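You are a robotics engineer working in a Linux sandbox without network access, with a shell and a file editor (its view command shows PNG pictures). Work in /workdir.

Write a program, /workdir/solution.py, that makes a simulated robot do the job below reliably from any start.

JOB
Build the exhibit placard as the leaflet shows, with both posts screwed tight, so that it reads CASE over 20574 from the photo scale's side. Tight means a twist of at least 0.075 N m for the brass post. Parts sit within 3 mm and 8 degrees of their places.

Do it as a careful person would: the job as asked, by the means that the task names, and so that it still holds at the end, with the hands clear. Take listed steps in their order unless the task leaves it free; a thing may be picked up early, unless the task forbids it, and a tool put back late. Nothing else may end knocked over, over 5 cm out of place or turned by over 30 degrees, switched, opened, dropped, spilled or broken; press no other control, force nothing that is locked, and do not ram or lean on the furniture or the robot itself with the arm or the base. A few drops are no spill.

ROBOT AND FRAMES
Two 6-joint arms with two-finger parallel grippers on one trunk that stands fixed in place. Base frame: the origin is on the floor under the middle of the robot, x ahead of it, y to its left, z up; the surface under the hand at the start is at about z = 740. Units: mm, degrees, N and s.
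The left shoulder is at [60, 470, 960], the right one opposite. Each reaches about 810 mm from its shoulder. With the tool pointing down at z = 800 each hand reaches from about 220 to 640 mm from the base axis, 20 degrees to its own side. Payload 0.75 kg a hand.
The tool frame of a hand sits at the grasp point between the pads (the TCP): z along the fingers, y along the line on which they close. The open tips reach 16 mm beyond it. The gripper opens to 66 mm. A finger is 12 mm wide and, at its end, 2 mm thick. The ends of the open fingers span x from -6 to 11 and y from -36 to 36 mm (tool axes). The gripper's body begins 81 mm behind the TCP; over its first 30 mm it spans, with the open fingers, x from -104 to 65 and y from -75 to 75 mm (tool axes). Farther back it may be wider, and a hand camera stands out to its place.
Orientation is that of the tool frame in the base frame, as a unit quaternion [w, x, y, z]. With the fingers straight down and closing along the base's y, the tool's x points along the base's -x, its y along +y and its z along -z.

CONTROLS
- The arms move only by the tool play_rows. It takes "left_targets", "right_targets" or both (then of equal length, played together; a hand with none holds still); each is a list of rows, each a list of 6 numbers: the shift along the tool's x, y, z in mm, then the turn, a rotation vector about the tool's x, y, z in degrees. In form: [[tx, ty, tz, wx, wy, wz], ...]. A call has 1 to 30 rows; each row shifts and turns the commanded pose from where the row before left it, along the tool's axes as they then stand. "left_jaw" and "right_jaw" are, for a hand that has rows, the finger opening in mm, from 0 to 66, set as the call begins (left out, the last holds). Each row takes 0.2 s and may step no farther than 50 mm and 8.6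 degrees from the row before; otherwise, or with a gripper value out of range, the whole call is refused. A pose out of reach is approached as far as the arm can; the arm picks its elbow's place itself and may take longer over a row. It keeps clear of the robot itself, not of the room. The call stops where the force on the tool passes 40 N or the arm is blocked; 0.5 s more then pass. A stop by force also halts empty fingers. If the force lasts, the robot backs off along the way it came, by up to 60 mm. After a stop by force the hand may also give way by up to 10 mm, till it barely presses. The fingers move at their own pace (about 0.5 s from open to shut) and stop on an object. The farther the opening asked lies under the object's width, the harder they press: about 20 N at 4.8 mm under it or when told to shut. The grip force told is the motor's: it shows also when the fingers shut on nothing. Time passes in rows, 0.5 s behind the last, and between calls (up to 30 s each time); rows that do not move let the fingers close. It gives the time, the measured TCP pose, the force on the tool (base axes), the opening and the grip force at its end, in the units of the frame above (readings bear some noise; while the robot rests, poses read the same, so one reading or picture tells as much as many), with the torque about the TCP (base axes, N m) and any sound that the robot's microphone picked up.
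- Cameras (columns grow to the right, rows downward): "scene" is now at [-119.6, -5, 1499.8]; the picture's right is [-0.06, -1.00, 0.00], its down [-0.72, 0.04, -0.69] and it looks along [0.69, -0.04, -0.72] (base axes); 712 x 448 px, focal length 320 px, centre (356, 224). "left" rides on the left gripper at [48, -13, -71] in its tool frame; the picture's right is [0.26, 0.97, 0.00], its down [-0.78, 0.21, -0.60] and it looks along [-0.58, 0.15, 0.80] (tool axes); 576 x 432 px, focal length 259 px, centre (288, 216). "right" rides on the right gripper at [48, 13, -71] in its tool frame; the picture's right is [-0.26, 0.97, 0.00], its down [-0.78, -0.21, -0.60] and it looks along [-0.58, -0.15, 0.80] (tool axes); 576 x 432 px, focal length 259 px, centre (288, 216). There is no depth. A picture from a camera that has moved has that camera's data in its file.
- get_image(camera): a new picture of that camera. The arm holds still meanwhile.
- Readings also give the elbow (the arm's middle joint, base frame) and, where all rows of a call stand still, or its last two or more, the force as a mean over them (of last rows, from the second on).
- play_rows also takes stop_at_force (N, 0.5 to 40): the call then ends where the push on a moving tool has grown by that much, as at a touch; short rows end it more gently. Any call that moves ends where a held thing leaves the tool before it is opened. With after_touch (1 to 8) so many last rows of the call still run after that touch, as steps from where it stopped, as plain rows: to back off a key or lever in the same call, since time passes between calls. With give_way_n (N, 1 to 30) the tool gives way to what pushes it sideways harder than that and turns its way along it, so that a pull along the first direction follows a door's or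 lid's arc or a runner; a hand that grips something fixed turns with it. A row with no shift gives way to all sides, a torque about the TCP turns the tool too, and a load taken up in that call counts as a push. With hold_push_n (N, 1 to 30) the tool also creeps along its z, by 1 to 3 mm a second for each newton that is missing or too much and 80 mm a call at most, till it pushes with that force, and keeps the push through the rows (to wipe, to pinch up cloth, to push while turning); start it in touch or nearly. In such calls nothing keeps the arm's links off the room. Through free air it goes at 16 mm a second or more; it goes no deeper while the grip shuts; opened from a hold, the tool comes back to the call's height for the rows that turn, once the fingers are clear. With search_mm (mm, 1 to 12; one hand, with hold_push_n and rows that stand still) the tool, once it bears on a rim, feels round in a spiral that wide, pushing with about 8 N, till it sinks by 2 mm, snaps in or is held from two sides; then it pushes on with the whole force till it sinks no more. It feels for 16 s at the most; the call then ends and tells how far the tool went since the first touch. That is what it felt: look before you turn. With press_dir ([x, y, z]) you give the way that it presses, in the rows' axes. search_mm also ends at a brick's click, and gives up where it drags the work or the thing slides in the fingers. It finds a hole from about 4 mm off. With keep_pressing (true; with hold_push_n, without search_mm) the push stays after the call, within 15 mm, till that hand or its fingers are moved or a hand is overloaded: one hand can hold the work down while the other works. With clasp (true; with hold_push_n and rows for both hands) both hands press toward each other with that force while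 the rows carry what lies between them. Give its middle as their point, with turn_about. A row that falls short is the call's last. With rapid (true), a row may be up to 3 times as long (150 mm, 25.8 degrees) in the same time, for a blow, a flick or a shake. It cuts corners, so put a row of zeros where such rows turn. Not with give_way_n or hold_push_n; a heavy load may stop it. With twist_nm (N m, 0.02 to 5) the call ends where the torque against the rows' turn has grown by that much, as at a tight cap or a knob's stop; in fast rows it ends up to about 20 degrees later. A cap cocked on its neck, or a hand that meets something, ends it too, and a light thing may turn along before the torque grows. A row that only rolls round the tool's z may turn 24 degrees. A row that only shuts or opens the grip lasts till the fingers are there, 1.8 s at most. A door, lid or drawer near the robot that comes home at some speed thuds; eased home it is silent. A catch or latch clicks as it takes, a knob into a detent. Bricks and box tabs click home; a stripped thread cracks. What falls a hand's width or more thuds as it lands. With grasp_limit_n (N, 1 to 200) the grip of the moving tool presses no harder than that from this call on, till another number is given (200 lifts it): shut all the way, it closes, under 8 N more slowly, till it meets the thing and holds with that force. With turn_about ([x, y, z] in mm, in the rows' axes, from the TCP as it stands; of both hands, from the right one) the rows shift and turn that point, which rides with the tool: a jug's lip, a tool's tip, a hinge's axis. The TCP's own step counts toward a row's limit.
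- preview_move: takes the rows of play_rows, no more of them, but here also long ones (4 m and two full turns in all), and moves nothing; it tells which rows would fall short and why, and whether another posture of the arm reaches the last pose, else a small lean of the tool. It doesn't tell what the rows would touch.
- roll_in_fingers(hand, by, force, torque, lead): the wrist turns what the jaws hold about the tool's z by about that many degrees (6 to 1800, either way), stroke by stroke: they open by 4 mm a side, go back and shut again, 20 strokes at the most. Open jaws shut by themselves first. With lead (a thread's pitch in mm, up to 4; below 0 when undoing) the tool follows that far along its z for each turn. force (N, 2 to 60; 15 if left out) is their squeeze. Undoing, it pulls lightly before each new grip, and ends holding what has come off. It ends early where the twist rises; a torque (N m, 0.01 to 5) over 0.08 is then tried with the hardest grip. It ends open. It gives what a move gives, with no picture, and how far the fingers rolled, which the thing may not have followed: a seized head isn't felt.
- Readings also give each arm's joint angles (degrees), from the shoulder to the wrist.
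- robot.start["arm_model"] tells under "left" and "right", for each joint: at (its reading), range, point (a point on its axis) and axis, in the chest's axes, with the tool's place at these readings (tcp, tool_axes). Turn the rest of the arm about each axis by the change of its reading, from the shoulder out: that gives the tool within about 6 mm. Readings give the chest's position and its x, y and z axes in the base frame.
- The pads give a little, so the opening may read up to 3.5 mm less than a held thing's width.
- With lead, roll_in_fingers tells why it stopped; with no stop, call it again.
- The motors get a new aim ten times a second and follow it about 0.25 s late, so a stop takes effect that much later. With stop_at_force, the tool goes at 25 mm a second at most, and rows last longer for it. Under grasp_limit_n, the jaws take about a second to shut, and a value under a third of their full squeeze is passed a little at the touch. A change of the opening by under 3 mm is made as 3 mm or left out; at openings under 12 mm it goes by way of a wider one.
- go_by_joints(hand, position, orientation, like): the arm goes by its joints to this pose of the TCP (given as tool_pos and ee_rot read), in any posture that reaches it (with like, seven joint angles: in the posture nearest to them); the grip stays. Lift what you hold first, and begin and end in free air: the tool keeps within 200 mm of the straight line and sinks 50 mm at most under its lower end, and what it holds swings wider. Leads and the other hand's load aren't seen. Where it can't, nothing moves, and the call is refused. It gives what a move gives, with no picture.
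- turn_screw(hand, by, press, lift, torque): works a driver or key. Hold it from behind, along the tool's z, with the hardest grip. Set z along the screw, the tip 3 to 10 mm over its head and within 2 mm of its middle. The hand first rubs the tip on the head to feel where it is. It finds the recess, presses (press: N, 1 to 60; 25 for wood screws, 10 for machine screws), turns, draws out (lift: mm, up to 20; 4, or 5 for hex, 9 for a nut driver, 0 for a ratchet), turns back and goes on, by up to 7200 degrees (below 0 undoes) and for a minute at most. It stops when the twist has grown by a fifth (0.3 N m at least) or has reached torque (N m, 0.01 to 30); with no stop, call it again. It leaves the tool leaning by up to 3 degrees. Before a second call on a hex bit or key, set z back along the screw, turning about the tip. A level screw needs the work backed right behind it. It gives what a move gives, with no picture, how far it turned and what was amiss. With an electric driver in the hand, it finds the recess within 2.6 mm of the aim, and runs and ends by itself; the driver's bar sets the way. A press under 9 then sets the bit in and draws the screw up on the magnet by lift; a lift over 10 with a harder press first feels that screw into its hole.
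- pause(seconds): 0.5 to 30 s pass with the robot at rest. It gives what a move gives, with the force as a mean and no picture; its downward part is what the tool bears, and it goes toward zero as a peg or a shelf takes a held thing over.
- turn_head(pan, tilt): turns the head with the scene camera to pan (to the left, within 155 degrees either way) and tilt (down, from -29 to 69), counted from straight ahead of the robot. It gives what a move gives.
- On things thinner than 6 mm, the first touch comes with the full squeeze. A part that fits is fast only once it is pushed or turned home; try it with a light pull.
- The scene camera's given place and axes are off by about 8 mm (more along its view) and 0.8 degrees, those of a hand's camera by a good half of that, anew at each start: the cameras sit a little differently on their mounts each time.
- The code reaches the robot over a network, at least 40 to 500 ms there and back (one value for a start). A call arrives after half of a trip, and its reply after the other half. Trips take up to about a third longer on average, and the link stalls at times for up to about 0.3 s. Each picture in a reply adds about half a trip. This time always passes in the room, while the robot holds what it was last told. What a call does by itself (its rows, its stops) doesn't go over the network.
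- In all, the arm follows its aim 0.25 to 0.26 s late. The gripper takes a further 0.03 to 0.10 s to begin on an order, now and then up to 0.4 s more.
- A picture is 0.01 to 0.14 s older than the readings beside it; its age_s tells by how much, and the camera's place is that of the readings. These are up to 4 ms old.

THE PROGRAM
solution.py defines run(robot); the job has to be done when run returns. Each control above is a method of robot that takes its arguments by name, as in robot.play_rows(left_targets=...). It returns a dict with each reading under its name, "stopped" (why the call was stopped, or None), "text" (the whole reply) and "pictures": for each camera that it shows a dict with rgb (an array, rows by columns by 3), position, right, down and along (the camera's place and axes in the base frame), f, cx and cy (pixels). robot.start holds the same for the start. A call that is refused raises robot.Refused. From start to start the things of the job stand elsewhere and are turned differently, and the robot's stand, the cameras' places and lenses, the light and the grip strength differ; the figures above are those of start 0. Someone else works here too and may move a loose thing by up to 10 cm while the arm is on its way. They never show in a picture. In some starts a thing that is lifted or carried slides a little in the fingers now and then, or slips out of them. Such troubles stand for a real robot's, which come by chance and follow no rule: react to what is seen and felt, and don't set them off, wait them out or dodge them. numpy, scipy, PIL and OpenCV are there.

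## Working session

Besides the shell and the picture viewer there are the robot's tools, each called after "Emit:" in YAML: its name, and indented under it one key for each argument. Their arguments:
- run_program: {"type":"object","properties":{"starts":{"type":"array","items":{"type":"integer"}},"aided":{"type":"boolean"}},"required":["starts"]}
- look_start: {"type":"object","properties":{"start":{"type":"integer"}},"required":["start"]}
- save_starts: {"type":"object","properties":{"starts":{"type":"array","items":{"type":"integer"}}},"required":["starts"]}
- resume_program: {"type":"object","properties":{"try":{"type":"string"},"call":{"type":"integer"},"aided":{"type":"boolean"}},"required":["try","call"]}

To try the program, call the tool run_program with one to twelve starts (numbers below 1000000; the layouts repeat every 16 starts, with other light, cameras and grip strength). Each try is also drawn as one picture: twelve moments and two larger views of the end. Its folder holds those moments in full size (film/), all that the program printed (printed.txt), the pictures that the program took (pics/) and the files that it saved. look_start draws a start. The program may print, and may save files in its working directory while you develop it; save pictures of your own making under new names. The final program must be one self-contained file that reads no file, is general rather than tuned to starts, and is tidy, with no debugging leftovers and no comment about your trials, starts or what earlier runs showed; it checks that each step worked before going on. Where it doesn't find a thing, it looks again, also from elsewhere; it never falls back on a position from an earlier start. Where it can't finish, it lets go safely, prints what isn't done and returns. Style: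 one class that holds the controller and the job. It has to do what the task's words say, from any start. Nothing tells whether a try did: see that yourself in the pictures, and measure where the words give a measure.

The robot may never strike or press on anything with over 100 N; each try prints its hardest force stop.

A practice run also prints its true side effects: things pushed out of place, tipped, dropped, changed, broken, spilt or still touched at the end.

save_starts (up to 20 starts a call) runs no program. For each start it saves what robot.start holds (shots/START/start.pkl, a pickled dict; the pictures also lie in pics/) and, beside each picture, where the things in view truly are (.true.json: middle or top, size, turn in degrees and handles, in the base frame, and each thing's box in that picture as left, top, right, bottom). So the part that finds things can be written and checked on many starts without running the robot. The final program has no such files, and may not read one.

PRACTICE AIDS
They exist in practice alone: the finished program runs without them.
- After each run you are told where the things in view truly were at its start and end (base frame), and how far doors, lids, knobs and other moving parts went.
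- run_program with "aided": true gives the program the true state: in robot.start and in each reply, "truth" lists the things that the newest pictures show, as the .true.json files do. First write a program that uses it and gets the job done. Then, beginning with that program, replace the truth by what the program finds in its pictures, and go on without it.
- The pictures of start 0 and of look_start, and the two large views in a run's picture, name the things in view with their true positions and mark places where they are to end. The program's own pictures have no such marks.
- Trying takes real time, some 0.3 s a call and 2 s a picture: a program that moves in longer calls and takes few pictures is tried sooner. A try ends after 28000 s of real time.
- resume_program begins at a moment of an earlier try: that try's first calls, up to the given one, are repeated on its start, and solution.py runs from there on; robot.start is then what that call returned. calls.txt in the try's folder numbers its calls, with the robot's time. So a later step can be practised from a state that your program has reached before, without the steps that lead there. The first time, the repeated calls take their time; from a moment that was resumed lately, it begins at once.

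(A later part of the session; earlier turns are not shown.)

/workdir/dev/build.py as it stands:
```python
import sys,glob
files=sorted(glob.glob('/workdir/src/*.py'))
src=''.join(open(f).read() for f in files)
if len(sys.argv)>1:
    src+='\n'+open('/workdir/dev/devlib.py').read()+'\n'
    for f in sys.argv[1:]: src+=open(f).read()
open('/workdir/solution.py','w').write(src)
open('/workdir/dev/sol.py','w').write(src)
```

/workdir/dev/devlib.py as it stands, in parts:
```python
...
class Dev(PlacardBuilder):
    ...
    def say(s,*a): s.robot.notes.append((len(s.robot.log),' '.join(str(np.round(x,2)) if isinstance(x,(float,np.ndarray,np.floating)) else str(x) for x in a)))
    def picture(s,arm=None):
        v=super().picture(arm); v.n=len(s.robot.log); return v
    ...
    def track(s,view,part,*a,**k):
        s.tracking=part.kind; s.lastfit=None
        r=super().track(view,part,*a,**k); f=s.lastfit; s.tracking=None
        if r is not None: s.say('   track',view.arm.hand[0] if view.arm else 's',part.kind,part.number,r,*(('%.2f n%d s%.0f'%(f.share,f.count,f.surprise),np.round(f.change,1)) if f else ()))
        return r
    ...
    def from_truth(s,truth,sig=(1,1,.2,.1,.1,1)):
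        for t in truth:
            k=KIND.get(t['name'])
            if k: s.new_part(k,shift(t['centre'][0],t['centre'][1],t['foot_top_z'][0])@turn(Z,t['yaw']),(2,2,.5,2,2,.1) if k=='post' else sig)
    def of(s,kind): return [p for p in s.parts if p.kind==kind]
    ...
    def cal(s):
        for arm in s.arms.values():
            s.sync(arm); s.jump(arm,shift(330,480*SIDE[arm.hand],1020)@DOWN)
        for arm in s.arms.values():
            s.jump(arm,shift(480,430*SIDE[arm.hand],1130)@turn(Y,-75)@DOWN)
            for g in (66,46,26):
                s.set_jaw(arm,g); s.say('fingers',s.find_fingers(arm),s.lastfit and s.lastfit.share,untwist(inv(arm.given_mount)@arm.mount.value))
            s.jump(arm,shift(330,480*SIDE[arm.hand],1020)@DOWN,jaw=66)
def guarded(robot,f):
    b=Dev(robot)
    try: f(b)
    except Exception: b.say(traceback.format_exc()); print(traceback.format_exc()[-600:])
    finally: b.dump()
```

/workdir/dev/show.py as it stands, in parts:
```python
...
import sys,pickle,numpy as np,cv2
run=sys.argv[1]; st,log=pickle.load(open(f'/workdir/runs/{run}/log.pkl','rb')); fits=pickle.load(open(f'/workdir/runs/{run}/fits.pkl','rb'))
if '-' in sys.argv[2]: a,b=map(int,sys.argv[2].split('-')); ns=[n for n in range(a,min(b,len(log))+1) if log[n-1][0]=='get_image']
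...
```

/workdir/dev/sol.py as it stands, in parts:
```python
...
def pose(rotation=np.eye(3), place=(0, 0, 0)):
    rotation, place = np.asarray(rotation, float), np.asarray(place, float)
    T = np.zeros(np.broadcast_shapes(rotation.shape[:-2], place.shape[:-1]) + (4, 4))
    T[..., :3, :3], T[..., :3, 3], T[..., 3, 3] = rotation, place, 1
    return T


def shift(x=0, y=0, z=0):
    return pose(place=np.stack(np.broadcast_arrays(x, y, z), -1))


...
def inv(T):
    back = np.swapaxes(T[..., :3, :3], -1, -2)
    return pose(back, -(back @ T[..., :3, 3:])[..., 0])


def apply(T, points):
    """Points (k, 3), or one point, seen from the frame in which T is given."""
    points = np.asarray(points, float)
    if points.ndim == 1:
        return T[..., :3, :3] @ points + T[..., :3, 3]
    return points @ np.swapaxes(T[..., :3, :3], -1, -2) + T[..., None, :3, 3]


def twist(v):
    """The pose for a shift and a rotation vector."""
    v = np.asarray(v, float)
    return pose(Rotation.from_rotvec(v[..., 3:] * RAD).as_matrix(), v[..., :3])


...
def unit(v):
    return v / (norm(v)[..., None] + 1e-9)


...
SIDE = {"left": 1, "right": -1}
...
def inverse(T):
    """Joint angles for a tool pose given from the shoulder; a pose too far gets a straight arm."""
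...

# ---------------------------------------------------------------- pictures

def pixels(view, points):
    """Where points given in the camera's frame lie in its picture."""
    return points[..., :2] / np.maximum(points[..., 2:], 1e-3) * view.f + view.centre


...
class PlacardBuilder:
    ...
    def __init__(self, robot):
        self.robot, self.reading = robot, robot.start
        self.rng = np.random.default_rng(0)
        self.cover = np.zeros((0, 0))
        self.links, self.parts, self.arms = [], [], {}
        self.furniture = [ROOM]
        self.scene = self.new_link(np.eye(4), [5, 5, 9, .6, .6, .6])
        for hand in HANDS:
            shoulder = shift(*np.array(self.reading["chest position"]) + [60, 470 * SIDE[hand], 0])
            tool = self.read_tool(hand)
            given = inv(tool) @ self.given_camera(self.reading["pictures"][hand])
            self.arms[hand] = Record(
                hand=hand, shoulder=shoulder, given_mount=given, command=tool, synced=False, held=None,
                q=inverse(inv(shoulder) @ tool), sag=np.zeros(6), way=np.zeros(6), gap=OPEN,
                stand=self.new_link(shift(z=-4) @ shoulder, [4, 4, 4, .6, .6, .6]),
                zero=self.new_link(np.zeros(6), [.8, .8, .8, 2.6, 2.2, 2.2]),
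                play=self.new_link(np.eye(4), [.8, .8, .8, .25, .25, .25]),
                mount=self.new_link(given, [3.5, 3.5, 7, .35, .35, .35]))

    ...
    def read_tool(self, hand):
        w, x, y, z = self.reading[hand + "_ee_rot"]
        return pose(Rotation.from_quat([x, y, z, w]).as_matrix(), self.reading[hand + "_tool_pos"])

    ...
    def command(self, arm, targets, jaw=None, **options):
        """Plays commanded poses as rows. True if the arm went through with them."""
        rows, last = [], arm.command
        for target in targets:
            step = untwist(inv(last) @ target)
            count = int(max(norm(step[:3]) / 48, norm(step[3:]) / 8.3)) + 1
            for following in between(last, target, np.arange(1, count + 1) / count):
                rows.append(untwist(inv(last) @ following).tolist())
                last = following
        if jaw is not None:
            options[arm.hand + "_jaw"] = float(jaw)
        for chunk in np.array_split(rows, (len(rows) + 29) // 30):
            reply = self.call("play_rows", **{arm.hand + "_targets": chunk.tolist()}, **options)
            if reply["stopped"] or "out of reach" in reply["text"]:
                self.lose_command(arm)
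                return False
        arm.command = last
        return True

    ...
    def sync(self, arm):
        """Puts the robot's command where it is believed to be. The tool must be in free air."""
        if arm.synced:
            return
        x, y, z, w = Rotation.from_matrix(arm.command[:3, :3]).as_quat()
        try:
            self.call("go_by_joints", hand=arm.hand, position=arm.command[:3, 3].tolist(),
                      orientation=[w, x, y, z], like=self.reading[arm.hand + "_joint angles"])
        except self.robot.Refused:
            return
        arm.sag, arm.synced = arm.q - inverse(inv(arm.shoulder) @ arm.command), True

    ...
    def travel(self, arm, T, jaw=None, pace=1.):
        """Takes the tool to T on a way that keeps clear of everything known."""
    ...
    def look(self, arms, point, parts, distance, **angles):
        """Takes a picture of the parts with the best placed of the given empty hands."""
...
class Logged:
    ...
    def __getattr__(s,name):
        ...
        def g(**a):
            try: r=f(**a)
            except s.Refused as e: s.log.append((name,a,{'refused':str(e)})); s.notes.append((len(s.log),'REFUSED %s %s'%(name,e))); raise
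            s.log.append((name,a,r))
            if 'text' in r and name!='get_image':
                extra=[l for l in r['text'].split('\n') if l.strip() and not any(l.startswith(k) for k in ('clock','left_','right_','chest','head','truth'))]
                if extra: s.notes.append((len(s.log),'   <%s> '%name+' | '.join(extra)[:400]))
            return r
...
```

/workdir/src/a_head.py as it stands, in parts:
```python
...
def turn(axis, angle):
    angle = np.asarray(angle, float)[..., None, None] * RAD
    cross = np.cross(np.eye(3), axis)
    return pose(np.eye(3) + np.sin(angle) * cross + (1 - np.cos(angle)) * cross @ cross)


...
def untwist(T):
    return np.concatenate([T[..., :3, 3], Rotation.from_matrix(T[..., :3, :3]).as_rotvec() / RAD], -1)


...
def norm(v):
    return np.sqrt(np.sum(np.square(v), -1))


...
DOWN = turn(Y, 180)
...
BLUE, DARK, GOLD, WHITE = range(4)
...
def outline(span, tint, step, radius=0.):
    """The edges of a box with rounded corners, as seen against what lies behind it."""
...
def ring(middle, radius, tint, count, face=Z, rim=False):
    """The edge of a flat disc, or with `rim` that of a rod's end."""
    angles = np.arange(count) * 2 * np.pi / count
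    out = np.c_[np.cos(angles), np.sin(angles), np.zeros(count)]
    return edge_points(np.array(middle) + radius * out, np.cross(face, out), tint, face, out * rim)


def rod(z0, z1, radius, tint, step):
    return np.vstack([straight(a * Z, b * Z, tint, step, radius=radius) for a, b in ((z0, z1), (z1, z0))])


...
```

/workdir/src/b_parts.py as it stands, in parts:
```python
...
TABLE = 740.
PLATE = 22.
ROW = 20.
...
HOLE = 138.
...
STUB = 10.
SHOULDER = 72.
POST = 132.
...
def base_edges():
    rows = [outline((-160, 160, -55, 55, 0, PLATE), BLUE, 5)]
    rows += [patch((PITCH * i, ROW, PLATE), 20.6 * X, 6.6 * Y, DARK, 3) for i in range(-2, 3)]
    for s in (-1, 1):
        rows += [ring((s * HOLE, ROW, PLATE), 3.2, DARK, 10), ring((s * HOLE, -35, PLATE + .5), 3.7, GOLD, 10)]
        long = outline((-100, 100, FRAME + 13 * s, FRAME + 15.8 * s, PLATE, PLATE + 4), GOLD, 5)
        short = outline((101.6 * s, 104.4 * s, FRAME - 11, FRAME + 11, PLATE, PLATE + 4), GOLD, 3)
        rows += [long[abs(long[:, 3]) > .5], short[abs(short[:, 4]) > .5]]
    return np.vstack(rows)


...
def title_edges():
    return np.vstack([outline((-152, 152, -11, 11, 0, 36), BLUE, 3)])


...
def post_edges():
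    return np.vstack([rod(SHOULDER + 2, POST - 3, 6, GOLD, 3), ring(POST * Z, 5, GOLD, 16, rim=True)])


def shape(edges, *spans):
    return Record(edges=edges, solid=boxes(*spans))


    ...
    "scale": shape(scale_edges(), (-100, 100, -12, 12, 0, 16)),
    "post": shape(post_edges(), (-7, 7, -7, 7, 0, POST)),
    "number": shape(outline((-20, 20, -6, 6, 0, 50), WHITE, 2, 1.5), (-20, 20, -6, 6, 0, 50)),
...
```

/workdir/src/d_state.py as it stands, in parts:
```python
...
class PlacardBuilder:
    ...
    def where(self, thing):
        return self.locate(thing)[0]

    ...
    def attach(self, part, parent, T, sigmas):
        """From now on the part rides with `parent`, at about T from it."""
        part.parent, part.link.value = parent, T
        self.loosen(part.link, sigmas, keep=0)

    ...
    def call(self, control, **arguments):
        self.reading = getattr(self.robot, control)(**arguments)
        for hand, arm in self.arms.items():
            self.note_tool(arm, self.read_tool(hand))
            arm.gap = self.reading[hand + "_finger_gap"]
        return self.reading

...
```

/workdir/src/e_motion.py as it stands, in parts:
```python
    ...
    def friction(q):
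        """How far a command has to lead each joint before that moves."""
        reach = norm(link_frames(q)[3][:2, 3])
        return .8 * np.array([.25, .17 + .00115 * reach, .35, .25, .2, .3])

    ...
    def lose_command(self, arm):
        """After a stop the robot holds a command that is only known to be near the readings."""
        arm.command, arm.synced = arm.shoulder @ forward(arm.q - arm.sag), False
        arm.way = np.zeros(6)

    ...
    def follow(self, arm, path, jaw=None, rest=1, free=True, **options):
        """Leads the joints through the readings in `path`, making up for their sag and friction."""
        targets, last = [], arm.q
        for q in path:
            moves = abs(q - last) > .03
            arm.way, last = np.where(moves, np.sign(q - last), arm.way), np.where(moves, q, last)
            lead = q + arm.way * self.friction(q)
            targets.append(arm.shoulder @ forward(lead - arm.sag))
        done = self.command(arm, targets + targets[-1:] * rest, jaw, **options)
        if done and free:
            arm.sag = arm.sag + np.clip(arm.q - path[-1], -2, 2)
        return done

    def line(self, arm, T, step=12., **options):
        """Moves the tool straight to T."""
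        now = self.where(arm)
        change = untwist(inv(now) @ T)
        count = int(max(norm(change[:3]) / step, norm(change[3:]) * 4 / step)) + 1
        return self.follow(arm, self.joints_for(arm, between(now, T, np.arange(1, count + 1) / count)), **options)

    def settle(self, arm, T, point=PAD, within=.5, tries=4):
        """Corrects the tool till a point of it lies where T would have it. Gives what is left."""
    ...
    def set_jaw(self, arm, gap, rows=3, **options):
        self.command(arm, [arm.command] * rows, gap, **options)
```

View /workdir/v/a.png

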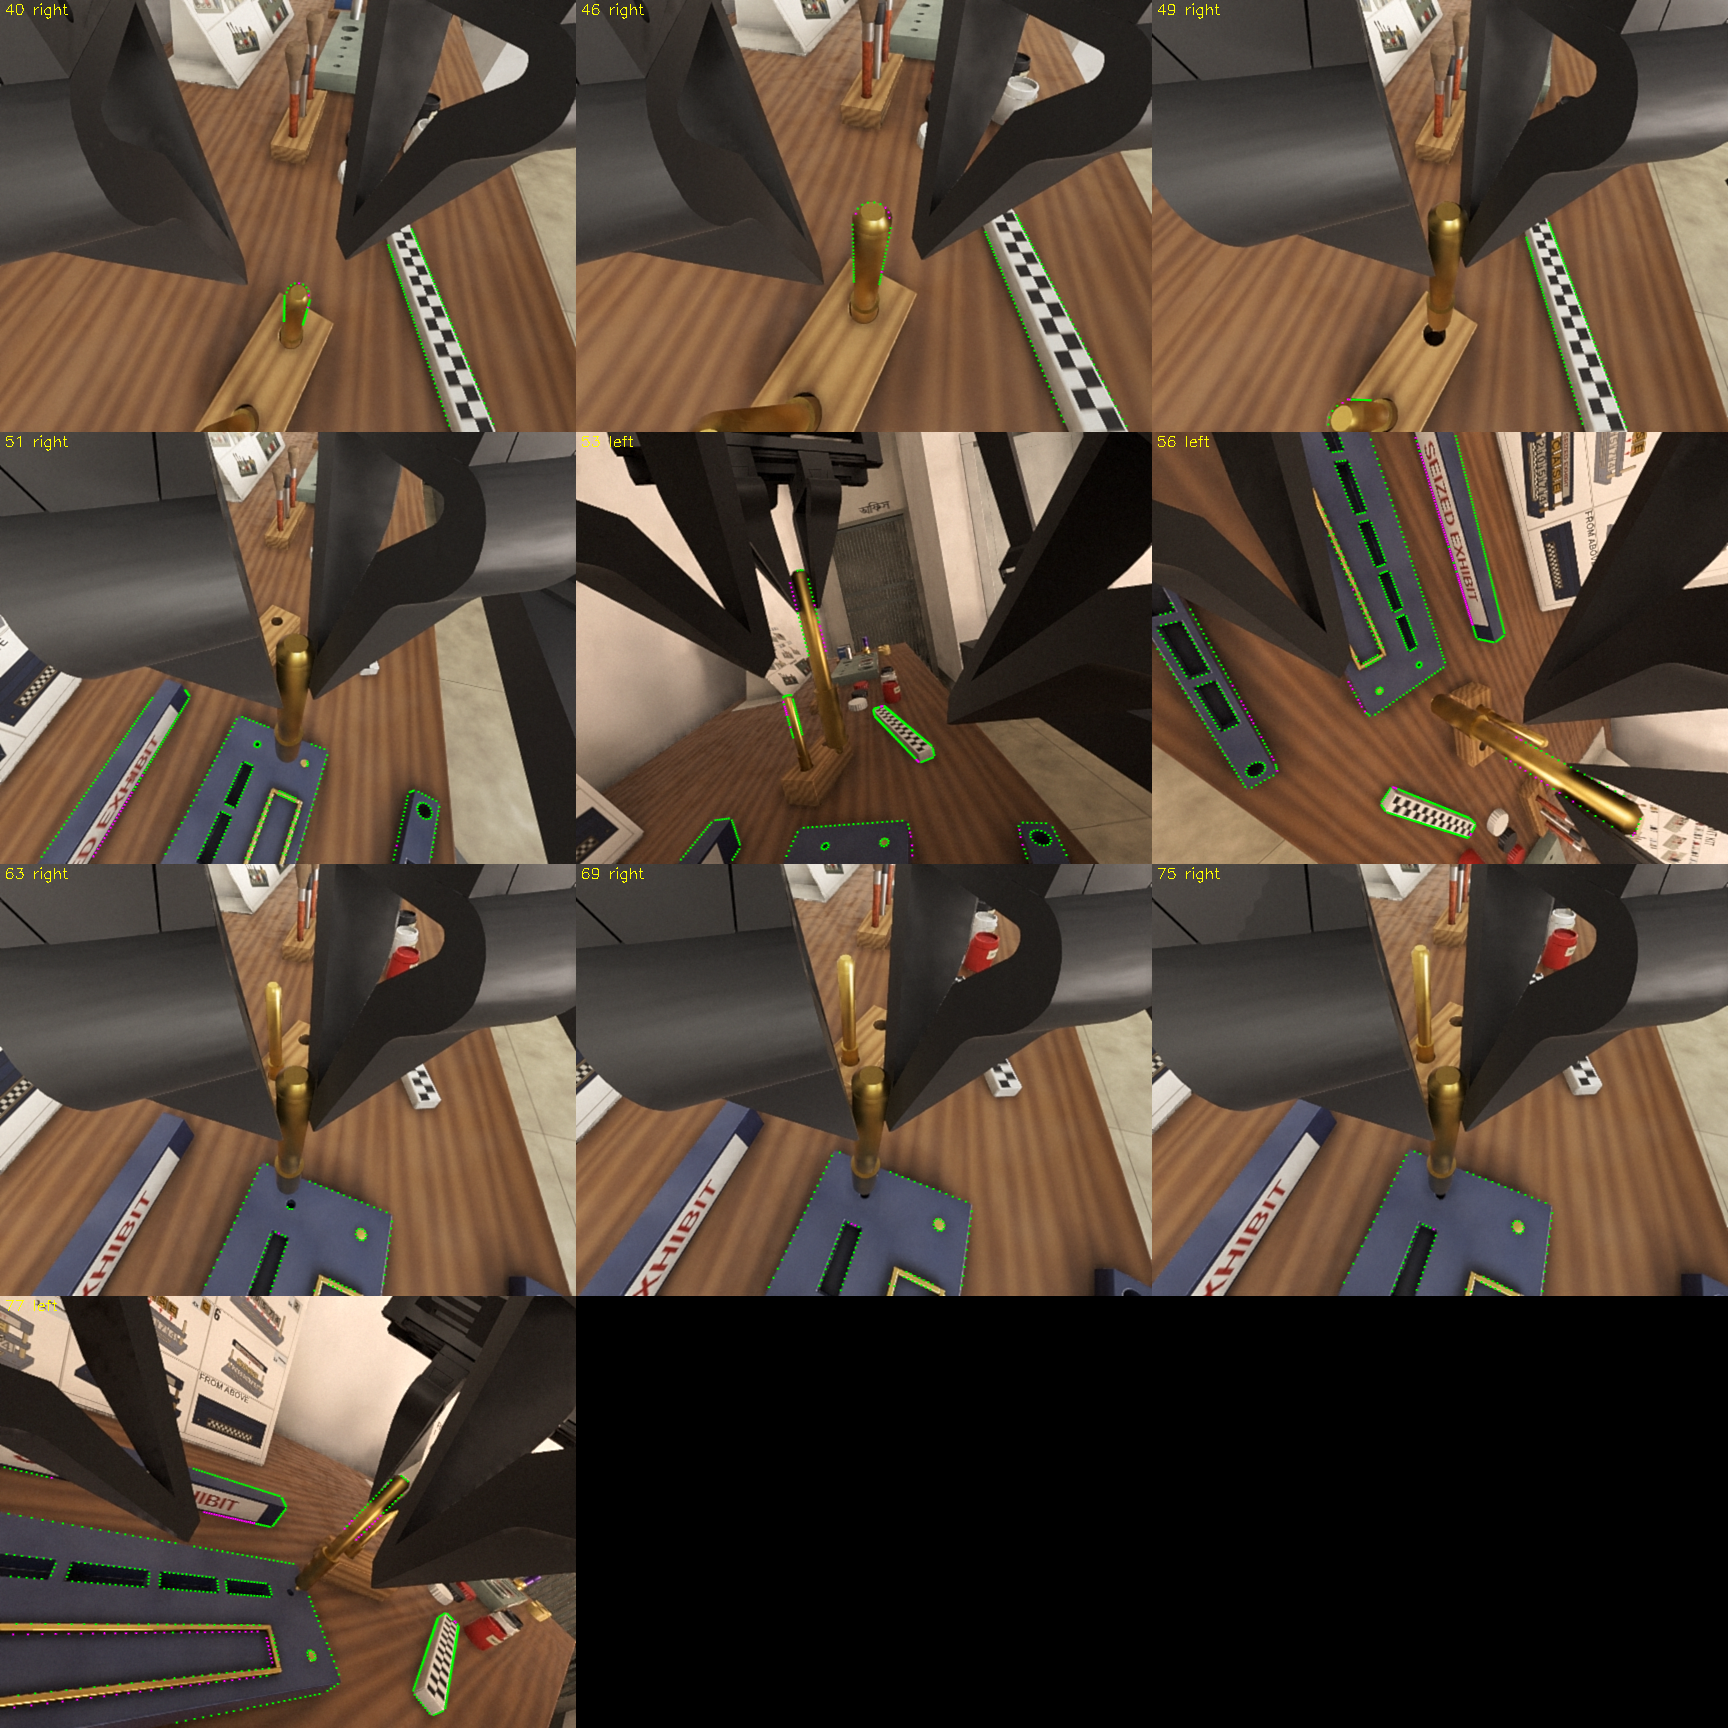

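```bash
cd /workdir; sed -i "s/('clock','left_','right_','chest','head','truth')/('clock','left_','right_','chest','head','truth','left joints','right joints')/" dev/devlib.py
cat > dev/rectfit.py <<'E'
import sys; sys.path.insert(0,'/workdir/dev')
from sol import *
def load(run):
    st,log=pickle.load(open(f'/workdir/runs/{run}/log.pkl','rb')); return st,log,pickle.load(open(f'/workdir/runs/{run}/fits.pkl','rb'))
def rectify(log,fit,O,ex,ey,xr,yr,k,g=10,gamma=.7):
    name,a,r=log[fit['n']-1]; rgb=r['pictures'][a['camera']]['rgb']
    xs=np.arange(xr[0],xr[1],1/k); ys=np.arange(yr[1],yr[0],-1/k); U,V=np.meshgrid(xs,ys)
    P=np.array(O)+U.reshape(-1,1)*ex+V.reshape(-1,1)*ey
    uv=pixels(Record(f=fit['f'],centre=fit['centre']),apply(fit['T'],P)).astype(np.float32).reshape(U.shape+(2,))
    im=cv2.remap(np.ascontiguousarray(rgb[:,:,::-1]),uv[...,0],uv[...,1],cv2.INTER_CUBIC); im=((im/255.)**gamma*255).astype(np.uint8)
    if g:
      for x in range(int(np.ceil(xr[0]/g))*g,int(xr[1]),g):
        a=int(round((x-xr[0])*k)); cv2.putText(im,str(x),(a-10,12),0,.33,(0,255,0))
        for y in range(int(np.ceil(yr[0]/g))*g,int(yr[1]),g):
            c=int(round((yr[1]-y)*k)); cv2.circle(im,(a,c),1,(0,255,0),-1); cv2.putText(im,str(y),(0,c+4),0,.33,(0,255,0))
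    return im
def cmdlog(st,log,hand,a,b):
    sh=shift(*np.array(st['chest position'])+[60,470*SIDE[hand],0]); C=None
    for n,(name,arg,r) in enumerate(log[:b],1):
        if 'refused' in r: continue
        if name=='go_by_joints' and arg['hand']==hand:
            w,x,y,z=arg['orientation']; C=pose(Rotation.from_quat([x,y,z,w]).as_matrix(),arg['position'])
        elif name=='play_rows' and hand+'_targets' in arg and C is not None:
            for row in arg[hand+'_targets']: C=C@twist(row)
        else: continue
        w,x,y,z=r[hand+'_ee_rot']; T=pose(Rotation.from_quat([x,y,z,w]).as_matrix(),r[hand+'_tool_pos'])
        if n>=a: yield n,inverse(inv(sh)@C),inverse(inv(sh)@T),r
E
cat > dev/t2.py <<'E'
from rectfit import *
st,log,fits=load('009_start0')
last=None
for n,c,q,r in cmdlog(st,log,'right',39,75):
    if last: print(n,'dcmd',c-last[0],'dq',q-last[1],'lag',q-c)
    last=c,q
ims=[]
for n in (37,46,53,56,77):
    f=[f for f in fits if f['n']==n and f['kind']=='post'][-1]
    eye=inv(f['T'])[:3,3]; ims.append(rectify(log,f,(0,0,0),unit(np.cross(Z,eye)),Z,(-22,22),(-12,145),6))
cv2.imwrite('v/a.png',np.hstack(ims))
E
python3 dev/t2.py
```

```text
41 dcmd [ 0.85  3.7   5.13  0.08 -8.32  0.5 ] dq [ 0.41  3.77  5.   -0.12 -8.09  0.83] lag [-0.26  0.61 -0.2  -0.08  0.11  0.04]
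42 dcmd [ 0.05 -1.14  0.09  0.22 -0.21 -0.81] dq [ 0.05 -0.11  0.43  0.24 -0.59 -0.55] lag [-0.26  1.65  0.14 -0.07 -0.27  0.3 ]
43 dcmd [ 0.    1.15 -0.9  -0.01  0.7   0.7 ] dq [-0.03  0.09 -0.17  0.24  0.72 -0.05] lag [-0.29  0.59  0.86  0.18 -0.26 -0.45]
44 dcmd [ 0.03 -1.13 -0.17 -0.65 -0.65  0.27] dq [-0.01 -0.11 -0.18 -0.59 -0.33  0.26] lag [-0.33  1.61  0.86  0.24  0.07 -0.47]
45 dcmd [ 0.04  1.17  0.    0.74 -0.01  0.01] dq [ 0.11  0.21 -0.14  0.35 -0.23  0.37] lag [-0.26  0.65  0.71 -0.15 -0.16 -0.12]
47 dcmd [0. 0. 0. 0. 0. 0.] dq [-0.03  0.07 -0.11  0.1   0.12 -0.08] lag [-0.29  0.71  0.6  -0.05 -0.04 -0.2 ]
48 dcmd [-0.52 -5.74 -4.87 -0.43  9.98 -0.79] dq [-0.09 -4.19 -4.75 -0.1  10.24 -0.55] lag [0.14 2.27 0.72 0.29 0.22 0.05]
50 dcmd [ 26.04   6.41 -19.45   0.39  13.11  26.63] dq [ 25.43   4.91 -20.33   0.2   13.36  25.8 ] lag [-0.47  0.77 -0.17  0.11  0.48 -0.78]
58 dcmd [-6.11  6.2   3.7  -0.92 -9.1  -6.24] dq [-5.47  6.    3.93 -0.68 -9.53 -5.17] lag [0.16 0.57 0.07 0.35 0.05 0.29]
59 dcmd [-0.23  0.21 -0.84  0.54  0.73 -0.57] dq [-0.15  0.23 -0.01  0.35  0.75 -0.66] lag [0.24 0.6  0.9  0.16 0.07 0.2 ]
60 dcmd [-0.08 -0.03 -0.27 -0.61 -0.66  0.57] dq [-0.17  0.09 -0.3  -0.7  -0.56 -0.  ] lag [ 0.14  0.72  0.87  0.07  0.17 -0.37]
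61 dcmd [ 0.5  -1.31  0.03  0.89  0.54  0.09] dq [ 0.01  0.02 -0.07  0.75  0.09  0.35] lag [-0.34  2.05  0.78 -0.08 -0.27 -0.11]
62 dcmd [ 0.09 -0.14  0.65 -0.66  0.12 -0.74] dq [ 0.06  0.06 -0.15 -0.57  0.23 -0.18] lag [-0.37  2.26 -0.02  0.01 -0.16  0.45]
64 dcmd [-0.36  1.92  2.05  0.74 -3.07 -0.04] dq [ 0.03  0.08  2.61  0.66 -3.16 -0.41] lag [ 0.02  0.41  0.53 -0.07 -0.25  0.09]
65 dcmd [ 0.02  0.66 -1.12 -0.73  0.71  0.85] dq [-0.02  0.79 -0.43 -0.59  0.77  0.29] lag [-0.02  0.54  1.22  0.06 -0.19 -0.47]
66 dcmd [ 0.44 -1.32 -0.13  0.66 -0.71  0.08] dq [ 0.07  0.01 -0.24  0.35 -0.62  0.34] lag [-0.38  1.87  1.12 -0.24 -0.09 -0.21]
67 dcmd [-0.43 -0.14  0.67 -0.49  0.54 -0.74] dq [ 0.01  0.02 -0.09 -0.15  0.74 -0.32] lag [0.06 2.04 0.36 0.1  0.1  0.2 ]
68 dcmd [-0.05 -0.16  0.19  0.46 -0.84  0.54] dq [-0.07 -0.05  0.04  0.48 -0.55 -0.09] lag [ 0.04  2.15  0.21  0.12  0.4  -0.43]
70 dcmd [ 0.03  1.53  0.93 -0.84 -1.18  0.16] dq [ 0.05  0.1   0.64 -0.66 -1.35  0.28] lag [ 0.06  0.72 -0.08  0.31  0.22 -0.3 ]
71 dcmd [-0.02  0.24  0.29  0.61  0.48 -0.61] dq [-0.09  0.11  0.71  0.51  0.11 -0.06] lag [-0.02  0.59  0.35  0.2  -0.15  0.25]
72 dcmd [ 0.47  0.13 -0.99 -0.7   0.05 -0.06] dq [ 0.11  0.51 -0.76 -0.72  0.47 -0.01] lag [-0.37  0.97  0.57  0.17  0.26  0.3 ]
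73 dcmd [-0.44 -1.57  0.9   0.83 -0.74 -0.06] dq [-0.06  0.03 -0.14  0.53 -0.56 -0.2 ] lag [ 0.01  2.57 -0.47 -0.13  0.45  0.16]
74 dcmd [ 0.02 -0.41  0.48 -0.5   0.45  0.62] dq [ 0.04 -0.5   0.68 -0.09  0.04  0.07] lag [ 0.03  2.48 -0.26  0.28  0.04 -0.39]
```

View /workdir/v/a.png

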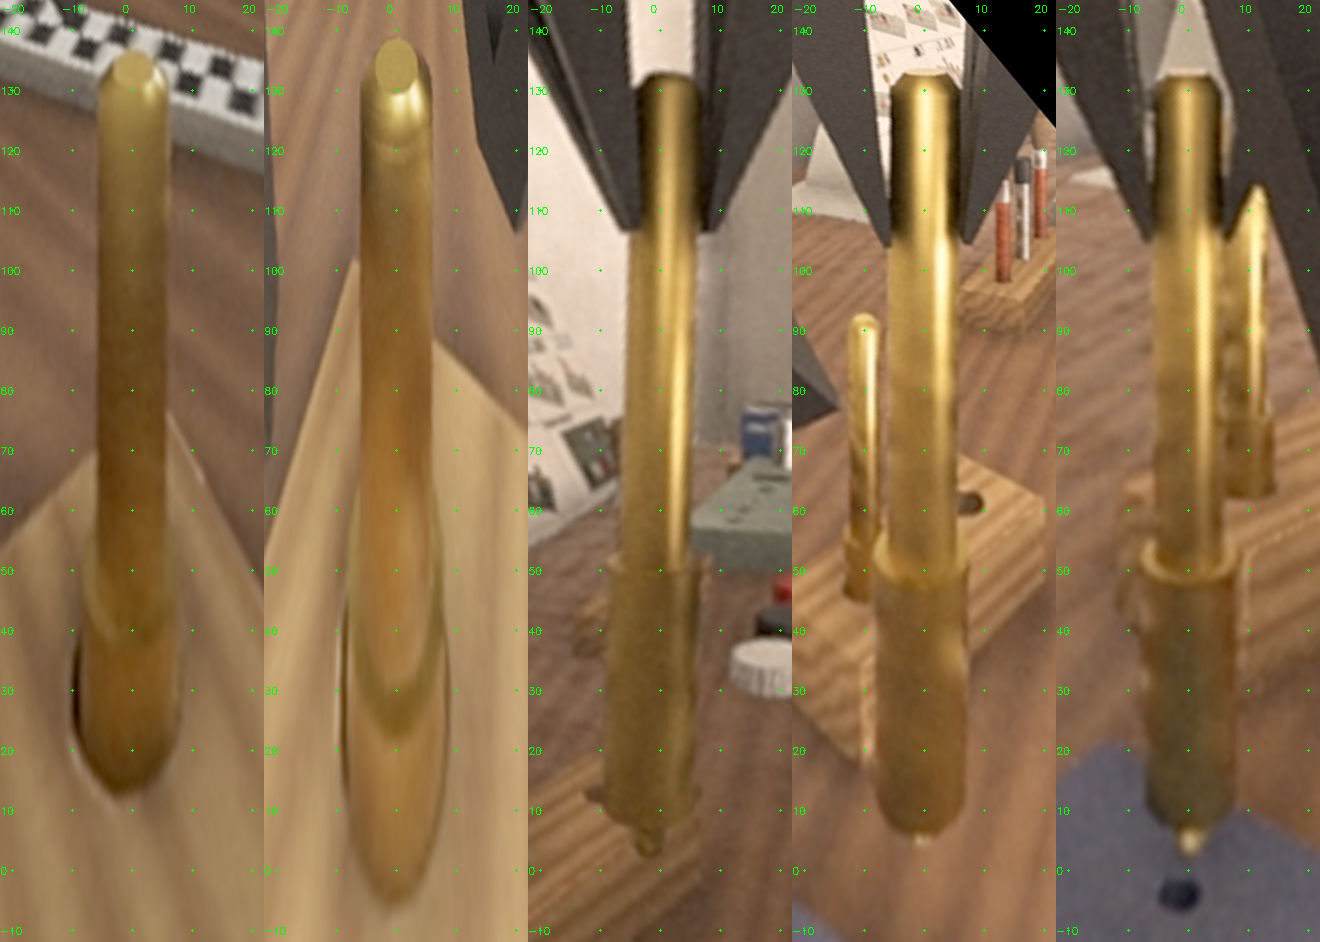

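```bash
cd /workdir; python3 - <<'E'
import re
s=open('src/b_parts.py').read()
s=s.replace("PLATE = 22.","PLATE = 24.5").replace("SHOULDER = 72.","SHOULDER = 52.")
s=s.replace("outline((-160, 160, -55, 55, 0, PLATE), BLUE, 5)","outline((-160, 160, -55, 55, 2.5, PLATE), BLUE, 5)")
s=s.replace("""    return np.vstack([rod(SHOULDER + 2, POST - 3, 6, GOLD, 3), ring(POST * Z, 5, GOLD, 16, rim=True)])""",
"""    return np.vstack([rod(SHOULDER + 8, POST - 3, 5.8, GOLD, 3), rod(STUB, SHOULDER, 8, GOLD, 2.5),
                      ring((POST - 1) * Z, 4.6, GOLD, 16, rim=True), ring(STUB * Z, 8, GOLD, 28, -Z, rim=True)])""")
s=s.replace("(-7, 7, -7, 7, 0, POST)","(-6, 6, -6, 6, 0, POST), (-7.5, 7.5, -7.5, 7.5, STUB, SHOULDER)")
s=s.replace("""    return np.vstack([outline((-152, 152, -11, 11, 0, 36), BLUE, 3)])""","""    return np.vstack([outline((-152, 152, -11, 11, 0, 36), BLUE, 3)])""")
open('src/b_parts.py','w').write(s)
s=open('src/e_motion.py').read()
s=s.replace("return .8 * np.array([.25, .17 + .00115 * reach, .35, .25, .2, .3])","return np.array([.2, .15 + .0011 * reach, .33, .08, .08, .2])")
s=s.replace("moves = abs(q - last) > .03","moves = abs(q - last) > [.03, .08, .1, .15, .15, .15]")
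s=s.replace("""            lead = q + arm.way * self.friction(q)
""","""            lead = last + arm.way * self.friction(q)
""").replace("np.clip(arm.q - path[-1], -2, 2)","np.clip(arm.q - last, -2, 2) * [1, 1, 1, .6, .6, .8]")
open('src/e_motion.py','w').write(s)
E
cat >> dev/devlib.py <<'E'
def status(b,arm,tag):
    r=b.reading; h=arm.hand
    b.say(tag,'t',r['clock'],'F',r[h+'_force'],'T',r[h+'_ft_torque'],'gap',arm.gap,r[h+'_grasp_force'])
def truth(b,name,near):
    T=[t for t in b.robot.log[-1][2].get('truth',[]) if t['name']==name]
    if T: t=min(T,key=lambda t:norm(np.array(t['centre'])-near)); b.say('   truth',{k:v for k,v in t.items() if k not in('box','name','size')})
E
cat > dev/e5.py <<'E'
def exp(b):
    b.from_truth(b.robot.start['truth']); b.cal()
    base=b.of('base')[0]; L,R=b.arms['left'],b.arms['right']
    def all_(v):
        for p in b.parts:
            if p.kind in('base','post'): b.track(v,p)
    for arm in (R,):
        for k,(d,x) in enumerate((((260,320),0),((180,240),90))):
            v=b.look([arm],apply(b.where(base),[-x*SIDE[arm.hand],0,20]),[base],d); all_(v)
    post=min(b.of('post'),key=lambda p:norm(b.where(p)[:2,3]-[60,-470]))
    for k in range(2):
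        v=b.look([R],apply(b.where(post),[0,0,90]),b.of('post'),(150,200),elevation=(30,55)); all_(v)
    P=b.where(post); P=shift(*P[:3,3])
    G=shift(z=POST-8)@turn(Z,-60)@DOWN@shift(-3)
    b.travel(R,P@G@shift(z=-50),jaw=36); all_(b.picture(R))
    P=shift(*apply(b.where(post),[0,0,POST-8]))@shift(z=8-POST)
    b.line(R,P@G); b.say('settle',b.settle(R,P@G,within=1.2))
    b.set_jaw(R,0,4); status(b,R,'grip')
    b.attach(post,R,inv(G),[1.5,.3,1,.7,2,.01]); R.held=post
    b.line(R,shift(z=60)@P@G,step=8); all_(b.picture(R))
    hole=lambda:b.where(base)@shift(HOLE,ROW,PLATE)
    rel=lambda:untwist(inv(hole())@b.where(post))
    for h in (30,14,4):
        T=shift(*hole()[:3,3])@shift(z=h)@inv(post.link.value)
        (b.travel if h==30 else b.line)(R,T); b.say('settle',b.settle(R,T,post.link.value[:3,3],within=1.))
        v=b.picture(R); b.track(v,post); b.track(v,base); b.say('rel',rel())
    status(b,R,'hover')
    b.call('play_rows',right_targets=[[0.]*6]*5,hold_push_n=5,search_mm=4); status(b,R,'search'); b.say('rel',rel())
    v=b.picture(R); b.track(v,post); b.track(v,base); b.say('rel',rel()); truth(b,'brass post',hole()[:3,3])
    b.call('play_rows',right_targets=[[0,0,0,0,0,20.]]*6,hold_push_n=4); status(b,R,'turn'); b.say('rel',rel())
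    b.picture(); truth(b,'brass post',hole()[:3,3])
    for k in range(4):
        b.call('roll_in_fingers',hand='right',by=1080,force=15,lead=.8); status(b,R,'roll'); b.say('rel',rel())
        b.picture(R); truth(b,'brass post',hole()[:3,3]); truth(b,'placard base',hole()[:3,3])
    b.lose_command(R); b.set_jaw(R,40); b.line(R,b.where(R)@shift(z=-50))
def run(robot): guarded(robot,exp)
E
python3 dev/build.py dev/e5.py
```

```text
(no output)
```

Emit:
run_program:
  starts: [0,12,7]
  aided: true

```text
start 0: the program ran to its end; ended at 133 s after 58 calls; force stops 0; side effects: none; picture: runs/010_start0/film.png
truly, at the start (base frame, mm): placard base middle [445.0, -22.0, 754.0], turned -96.0 degrees; number tile middle [310.0, 300.0, 765.0], turned 176.0 degrees; number tile middle [594.0, 287.0, 765.0], turned -42.0 degrees; number tile middle [314.0, 466.0, 765.0], turned 105.0 degrees; number tile middle [318.0, 374.0, 765.0], turned -73.0 degrees; number tile middle [330.0, 169.0, 765.0], turned -6.0 degrees; letter tile middle [443.0, 495.0, 765.0], turned 0.0 degrees; letter tile middle [634.0, 401.0, 765.0], turned 60.0 degrees; letter tile middle [659.0, 241.0, 765.0], turned 106.0 degrees; letter tile middle [632.0, 195.0, 765.0], turned -178.0 degrees; letter rail middle [303.0, -11.0, 749.0], turned -103.0 degrees; title bar middle [580.0, -52.0, 758.0], turned -94.0 degrees; photo scale middle [366.0, -392.0, 748.0], turned 109.0 degrees; brass post middle [495.0, -272.0, 812.0], turned -105.0 degrees; brass post middle [479.0, -330.0, 812.0], turned -105.0 degrees; tile block middle [450.0, 315.0, 748.0], turned -90.0 degrees
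truly, at the end (base frame, mm): placard base middle [445.0, -22.0, 754.0], turned -96.0 degrees; number tile middle [310.0, 300.0, 765.0], turned 176.0 degrees; number tile middle [594.0, 287.0, 765.0], turned -42.0 degrees; number tile middle [314.0, 466.0, 765.0], turned 105.0 degrees; number tile middle [318.0, 374.0, 765.0], turned -73.0 degrees; number tile middle [330.0, 169.0, 765.0], turned -6.0 degrees; letter tile middle [443.0, 495.0, 765.0], turned 0.0 degrees; letter tile middle [634.0, 401.0, 765.0], turned 60.0 degrees; letter tile middle [659.0, 241.0, 765.0], turned 106.0 degrees; letter tile middle [632.0, 195.0, 765.0], turned -178.0 degrees; letter rail middle [303.0, -11.0, 749.0], turned -103.0 degrees; title bar middle [583.0, -52.0, 758.0], turned -92.0 degrees; photo scale middle [366.0, -392.0, 748.0], turned 109.0 degrees; brass post middle [494.0, -275.0, 812.0], turned -107.0 degrees; brass post middle [559.0, -155.0, 748.0], turned -1.0 degrees; post block middle [486.0, -303.0, 758.0], turned -107.0 degrees

start 12: the program ran to its end; ended at 142 s after 61 calls; force stops 0; side effects: none; picture: runs/010_start12/film.png
truly, at the start (base frame, mm): placard base middle [438.0, -40.0, 754.0], turned -89.0 degrees; number tile middle [584.0, 238.0, 765.0], turned -61.0 degrees; number tile middle [432.0, 467.0, 765.0], turned -14.0 degrees; number tile middle [334.0, 225.0, 765.0], turned -41.0 degrees; number tile middle [279.0, 98.0, 765.0], turned -164.0 degrees; number tile middle [327.0, 310.0, 765.0], turned 175.0 degrees; letter tile middle [530.0, 395.0, 765.0], turned -72.0 degrees; letter tile middle [274.0, 285.0, 765.0], turned -80.0 degrees; letter tile middle [327.0, 350.0, 765.0], turned -16.0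 degrees; letter tile middle [449.0, 417.0, 765.0], turned -157.0 degrees; letter rail middle [341.0, -33.0, 749.0], turned -89.0 degrees; title bar middle [559.0, -68.0, 758.0], turned -82.0 degrees; photo scale middle [323.0, -327.0, 748.0], turned -65.0 degrees; brass post middle [454.0, -302.0, 812.0], turned -91.0 degrees; brass post middle [453.0, -362.0, 812.0], turned -91.0 degrees; tile block middle [450.0, 265.0, 748.0], turned -90.0 degrees
truly, at the end (base frame, mm): placard base middle [438.0, -40.0, 754.0], turned -89.0 degrees; number tile middle [584.0, 238.0, 765.0], turned -61.0 degrees; number tile middle [432.0, 467.0, 765.0], turned -14.0 degrees; number tile middle [334.0, 225.0, 765.0], turned -41.0 degrees; number tile middle [279.0, 98.0, 765.0], turned -164.0 degrees; number tile middle [327.0, 310.0, 765.0], turned 175.0 degrees; letter tile middle [530.0, 395.0, 765.0], turned -72.0 degrees; letter tile middle [274.0, 285.0, 765.0], turned -80.0 degrees; letter tile middle [327.0, 350.0, 765.0], turned -16.0 degrees; letter tile middle [449.0, 417.0, 765.0], turned -157.0 degrees; letter rail middle [341.0, -33.0, 749.0], turned -89.0 degrees; title bar middle [571.0, -67.0, 758.0], turned -79.0 degrees; photo scale middle [323.0, -327.0, 748.0], turned -65.0 degrees; brass post middle [455.0, -304.0, 812.0], turned -93.0 degrees; brass post middle [539.0, -149.0, 778.0], turned 94.0 degrees; post block middle [453.0, -334.0, 758.0], turned -93.0 degrees

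start 7: the program ran to its end; ended at 155 s after 59 calls; force stops 0; side effects: none; picture: runs/010_start7/film.png
truly, at the start (base frame, mm): placard base middle [448.0, -9.0, 754.0], turned -94.0 degrees; number tile middle [298.0, 254.0, 765.0], turned -172.0 degrees; number tile middle [596.0, 232.0, 765.0], turned 149.0 degrees; number tile middle [629.0, 370.0, 765.0], turned -73.0 degrees; number tile middle [300.0, 351.0, 765.0], turned -132.0 degrees; number tile middle [618.0, 148.0, 765.0], turned 159.0 degrees; letter tile middle [499.0, 416.0, 765.0], turned 36.0 degrees; letter tile middle [572.0, 293.0, 765.0], turned -49.0 degrees; letter tile middle [297.0, 192.0, 765.0], turned 167.0 degrees; letter tile middle [628.0, 65.0, 765.0], turned 83.0 degrees; letter rail middle [292.0, -18.0, 749.0], turned -99.0 degrees; title bar middle [559.0, -10.0, 758.0], turned -91.0 degrees; photo scale middle [323.0, -325.0, 748.0], turned 120.0 degrees; brass post middle [445.0, -335.0, 812.0], turned -57.0 degrees; brass post middle [478.0, -385.0, 812.0], turned -57.0 degrees; tile block middle [450.0, 265.0, 748.0], turned -90.0 degrees
truly, at the end (base frame, mm): placard base middle [448.0, -9.0, 754.0], turned -94.0 degrees; number tile middle [298.0, 254.0, 765.0], turned -172.0 degrees; number tile middle [596.0, 232.0, 765.0], turned 149.0 degrees; number tile middle [629.0, 370.0, 765.0], turned -73.0 degrees; number tile middle [300.0, 351.0, 765.0], turned -132.0 degrees; number tile middle [618.0, 148.0, 765.0], turned 159.0 degrees; letter tile middle [499.0, 416.0, 765.0], turned 36.0 degrees; letter tile middle [572.0, 293.0, 765.0], turned -49.0 degrees; letter tile middle [297.0, 192.0, 765.0], turned 167.0 degrees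; letter tile middle [628.0, 65.0, 765.0], turned 83.0 degrees; letter rail middle [292.0, -18.0, 749.0], turned -99.0 degrees; title bar middle [559.0, -10.0, 758.0], turned -91.0 degrees; photo scale middle [323.0, -325.0, 748.0], turned 120.0 degrees; brass post middle [458.0, -148.0, 826.0], turned -168.0 degrees; brass post middle [478.0, -386.0, 812.0], turned -54.0 degrees; post block middle [460.0, -361.0, 758.0], turned -54.0 degrees
```

```bash
cd /workdir; for s in 0 12 7; do echo == $s; sed -n '/grip/,$p' runs/010_start$s/notes.txt | grep -v "placard base\|track r base" | cut -c1-420 | head -24; done
```

```text
== 0
34 grip t 72.7 F [0.7, 0.0, 3.9] T [0.06, -0.05, 0.06] gap 11.5 19.9
36    track r post 13 False 0.38 n27 s1 [ 1.1  0.2 -0.5 -0.1 -0.1 -0. ]
36    track r post 14 False 0.54 n37 s10 [ 4.4 -0.1 -0.1  0.7 -1.8  0. ]
38 settle 0.89
39    track r post 14 False 0.50 n35 s2 [ 1.3  0.1  0.6  0.4 -0.1  0. ]
39 rel [-0.32  1.67 29.6   0.18 -0.55 96.17]
41 settle 0.63
42    track r post 14 False 0.46 n32 s2 [ 1.7 -0.   0.5  0.4 -0.3  0. ]
42 rel [ 0.43 -2.27 13.82 -0.24  0.04 96.47]
43 settle 0.47
44    track r post 14 False 0.48 n33 s12 [ 4.9 -0.1  0.4  0.7 -2.2  0. ]
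44 rel [ 0.06 -1.5   3.16 -0.36  0.1  96.44]
44 hover t 84.1 F [-1.4, 0.1, 0.0] T [-0.05, 0.0, -0.03] gap 11.2 20.2
45    <play_rows> the right tool went since the first touch: [-3.4, 0.1, -3.3]
45 search t 101.9 F [-3.1, -4.1, 0.3] T [0.1, -0.19, 0.06] gap 11.2 19.9
45 rel [-1.05 -1.37 -4.6   0.18 -0.19 95.05]
46    track r post 14 False 0.40 n27 s6 [ 1.7 -0.1  1.3  1.3 -0.2  0. ]
46 rel [-0.64 -3.18 -4.54  0.02 -0.12 95.06]
46    truth {'centre': [449.0, -163.0, 830.0], 'yaw': -92.0, 'tilt': 3, 'foot_top_z': [764.0, 896.0]}
47    <play_rows> right hand out of reach, approached as far as the arm can: row 4 (row 4: joint 6 at its end (1 is at the shoulder); short by 0.0 mm and 2.0 degrees)
47 turn t 103.4 F [-1.3, -2.6, 5.0] T [-0.09, -0.2, 0.09] gap 11.5 19.9
47 rel [-2.39  3.29 -4.44  0.42  0.24 19.47]
48    truth {'centre': [450.0, -163.0, 830.0], 'yaw': -168.0, 'tilt': 3, 'foot_top_z': [763.0, 896.0]}
49    <roll_in_fingers> fingers rolled: 0.0 | strokes: 0 | stopped: the grip shut on nothing
== 12
32 grip t 68.4 F [0.1, 0.0, 5.8] T [0.02, 0.02, -0.03] gap 11.2 24.5
34    track r post 13 False 0.51 n37 s0 [ 0.6  0.2  0.   0.  -0.1 -0. ]
34    track r post 14 True 0.92 n67 s3 [ 1.7 -0.5 -0.1 -0.6 -1.2 -0. ]
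36 settle 0.86
37    track r post 14 True 0.69 n51 s1 [-0.2 -0.  -0.2  0.   0.1 -0. ]
37 rel [ 2.48  1.21 28.67 -0.54 -0.27 88.88]
41 settle 0.89
42    track r post 14 True 0.68 n51 s0 [ 0.  -0.1 -0.1 -0.   0.  -0. ]
42 rel [-0.5   1.93 13.05  0.05 -0.09 89.28]
46 settle 0.44
47    track r post 14 False 0.57 n42 s0 [ 0.1  0.  -0.  -0.   0.  -0. ]
47 rel [-0.28  0.88  3.36 -0.18 -0.05 89.42]
47 hover t 88.4 F [4.5, 3.2, -2.7] T [0.01, -0.01, 0.04] gap 11.2 24.4
48    <play_rows> the right tool went since the first touch: [6.1, -1.0, -3.1]
48 search t 106.9 F [0.7, 0.9, 5.1] T [-0.03, 0.19, -0.01] gap 11.5 24.1
48 rel [-2.41 10.34 -4.53  1.51 -0.19 89.37]
49    track r post 14 False
49 rel [-2.39 11.35 -4.47  1.45 -0.28 89.35]
49    truth {'centre': [467.0, -176.0, 830.0], 'yaw': -87.0, 'tilt': 3, 'foot_top_z': [764.0, 896.0]}
50    <play_rows> right hand out of reach, approached as far as the arm can: row 5 (row 5: joint 6 at its end (1 is at the shoulder); short by 0.0 mm and 16.0 degrees)
50 turn t 109.0 F [0.4, 1.2, 2.2] T [0.1, 0.06, 0.1] gap 11.2 24.0
50 rel [-2.13 10.98 -4.3  -0.46  0.58  6.09]
51    truth {'centre': [470.0, -176.0, 830.0], 'yaw': -174.0, 'tilt': 4, 'foot_top_z': [763.0, 897.0]}
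52    <roll_in_fingers> fingers rolled: 0.0 | strokes: 0 | stopped: the grip shut on nothing
== 7
34 grip t 67.2 F [1.2, 0.0, 3.8] T [0.07, -0.03, -0.02] gap 11.5 25.9
36    track r post 13 True 0.81 n58 s3 [ 2.3 -0.1 -0.4 -0.  -1.2  0. ]
38 settle 0.65
39    track r post 13 False 0.50 n36 s0 [ 0.1 -0.  -0.   0.1 -0.  -0. ]
39 rel [ 0.18  0.8  28.6  -0.46 -0.15 94.79]
40 settle 0.97
41    track r post 13 False 0.53 n39 s0 [ 0.1  0.  -0.1  0.1 -0.   0. ]
41 rel [-0.43  2.32 13.97  0.34 -0.21 94.69]
44 settle 0.68
45    track r post 13 False 0.51 n37 s1 [ 0.2 -0.   0.   0.1 -0.1  0. ]
45 rel [-0.23  1.7   3.96 -0.02 -0.19 94.81]
45 hover t 78.7 F [0.1, 0.9, 0.8] T [-0.07, 0.02, 0.0] gap 11.2 26.5
46    <play_rows> the right tool went since the first touch: [7.0, -4.1, -6.2] | stopped in row 5 (right hand): it sank and bears again, or is held from two sides; the commanded pose is now the measured one
46 search t 93.1 F [1.4, 1.0, 2.3] T [-0.12, 0.13, 0.0] gap 11.2 26.8
46 rel [ 3.12  6.19 -7.42 -1.32  0.91 95.31]
47    track r post 13 False
47 rel [ 2.36  7.06 -7.35 -1.44  0.94 95.37]
47    truth {'centre': [464.0, -149.0, 826.0], 'yaw': -45.0, 'tilt': 6, 'foot_top_z': [759.0, 893.0]}
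48    <play_rows> right hand out of reach, approached as far as the arm can: row 4 (row 4: joint 6 at its end (1 is at the shoulder); short by 0.0 mm and 1.0 degrees)
48 turn t 94.8 F [-0.5, 1.0, 1.4] T [0.1, 0.03, 0.07] gap 11.2 25.7
48 rel [ 0.1   6.17 -7.54 -2.29 -0.66 17.67]
49    truth {'centre': [465.0, -147.0, 826.0], 'yaw': -127.0, 'tilt': 7, 'foot_top_z': [759.0, 893.0]}
50    <roll_in_fingers> fingers rolled: 14.0 | strokes: 2 | stopped: the grip shut on nothing
50 roll t 133.2 F [-1.2, -0.3, 0.2] T [0.09, -0.08, -0.01] gap 5.8 16.0
```

```bash
cd /workdir; cat > dev/crop.py <<'E'
# python3 dev/crop.py x0,y0,x1,y1 scale cols RUN:n,n RUN:n ...
import sys,pickle,numpy as np,cv2
x0,y0,x1,y1=map(int,sys.argv[1].split(',')); k=float(sys.argv[2]); cols=int(sys.argv[3]); ims=[]
for spec in sys.argv[4:]:
    run,ns=spec.split(':'); st,log=pickle.load(open(f'/workdir/runs/{run}/log.pkl','rb')); fits=pickle.load(open(f'/workdir/runs/{run}/fits.pkl','rb'))
    for n in map(int,ns.split(',')):
        name,a,r=log[n-1]; im=cv2.resize(r['pictures'][a['camera']]['rgb'][y0:y1,x0:x1,::-1],None,fx=k,fy=k,interpolation=cv2.INTER_CUBIC)
        im=((im/255.)**.75*255).astype(np.uint8)
        for f in fits:
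            if f['n']==n:
                for u,i in zip((f['uv']-[x0,y0]+.5)*k-.5,f['agrees']): cv2.circle(im,tuple(np.round(u*8).astype(int).tolist()),7,(0,255,0) if i else (255,0,255),-1,cv2.LINE_AA,3)
        if a['camera']!='scene': im=np.ascontiguousarray(im[::-1,::-1])
        cv2.putText(im,f"{run[4:]} {n}",(4,14),0,.5,(0,255,255)); ims.append(im)
h=max(i.shape[0] for i in ims); w=max(i.shape[1] for i in ims); W=np.zeros((h*((len(ims)+cols-1)//cols),w*min(cols,len(ims)),3),np.uint8)
for i,im in enumerate(ims): W[i//cols*h:,i%cols*w:][:im.shape[0],:im.shape[1]]=im
cv2.imwrite('/workdir/v/a.png',W)
E
python3 dev/crop.py 240,60,340,260 3 6 010_start0:44,46 010_start12:47,49 010_start7:45,47
```

```text
(no output)
```

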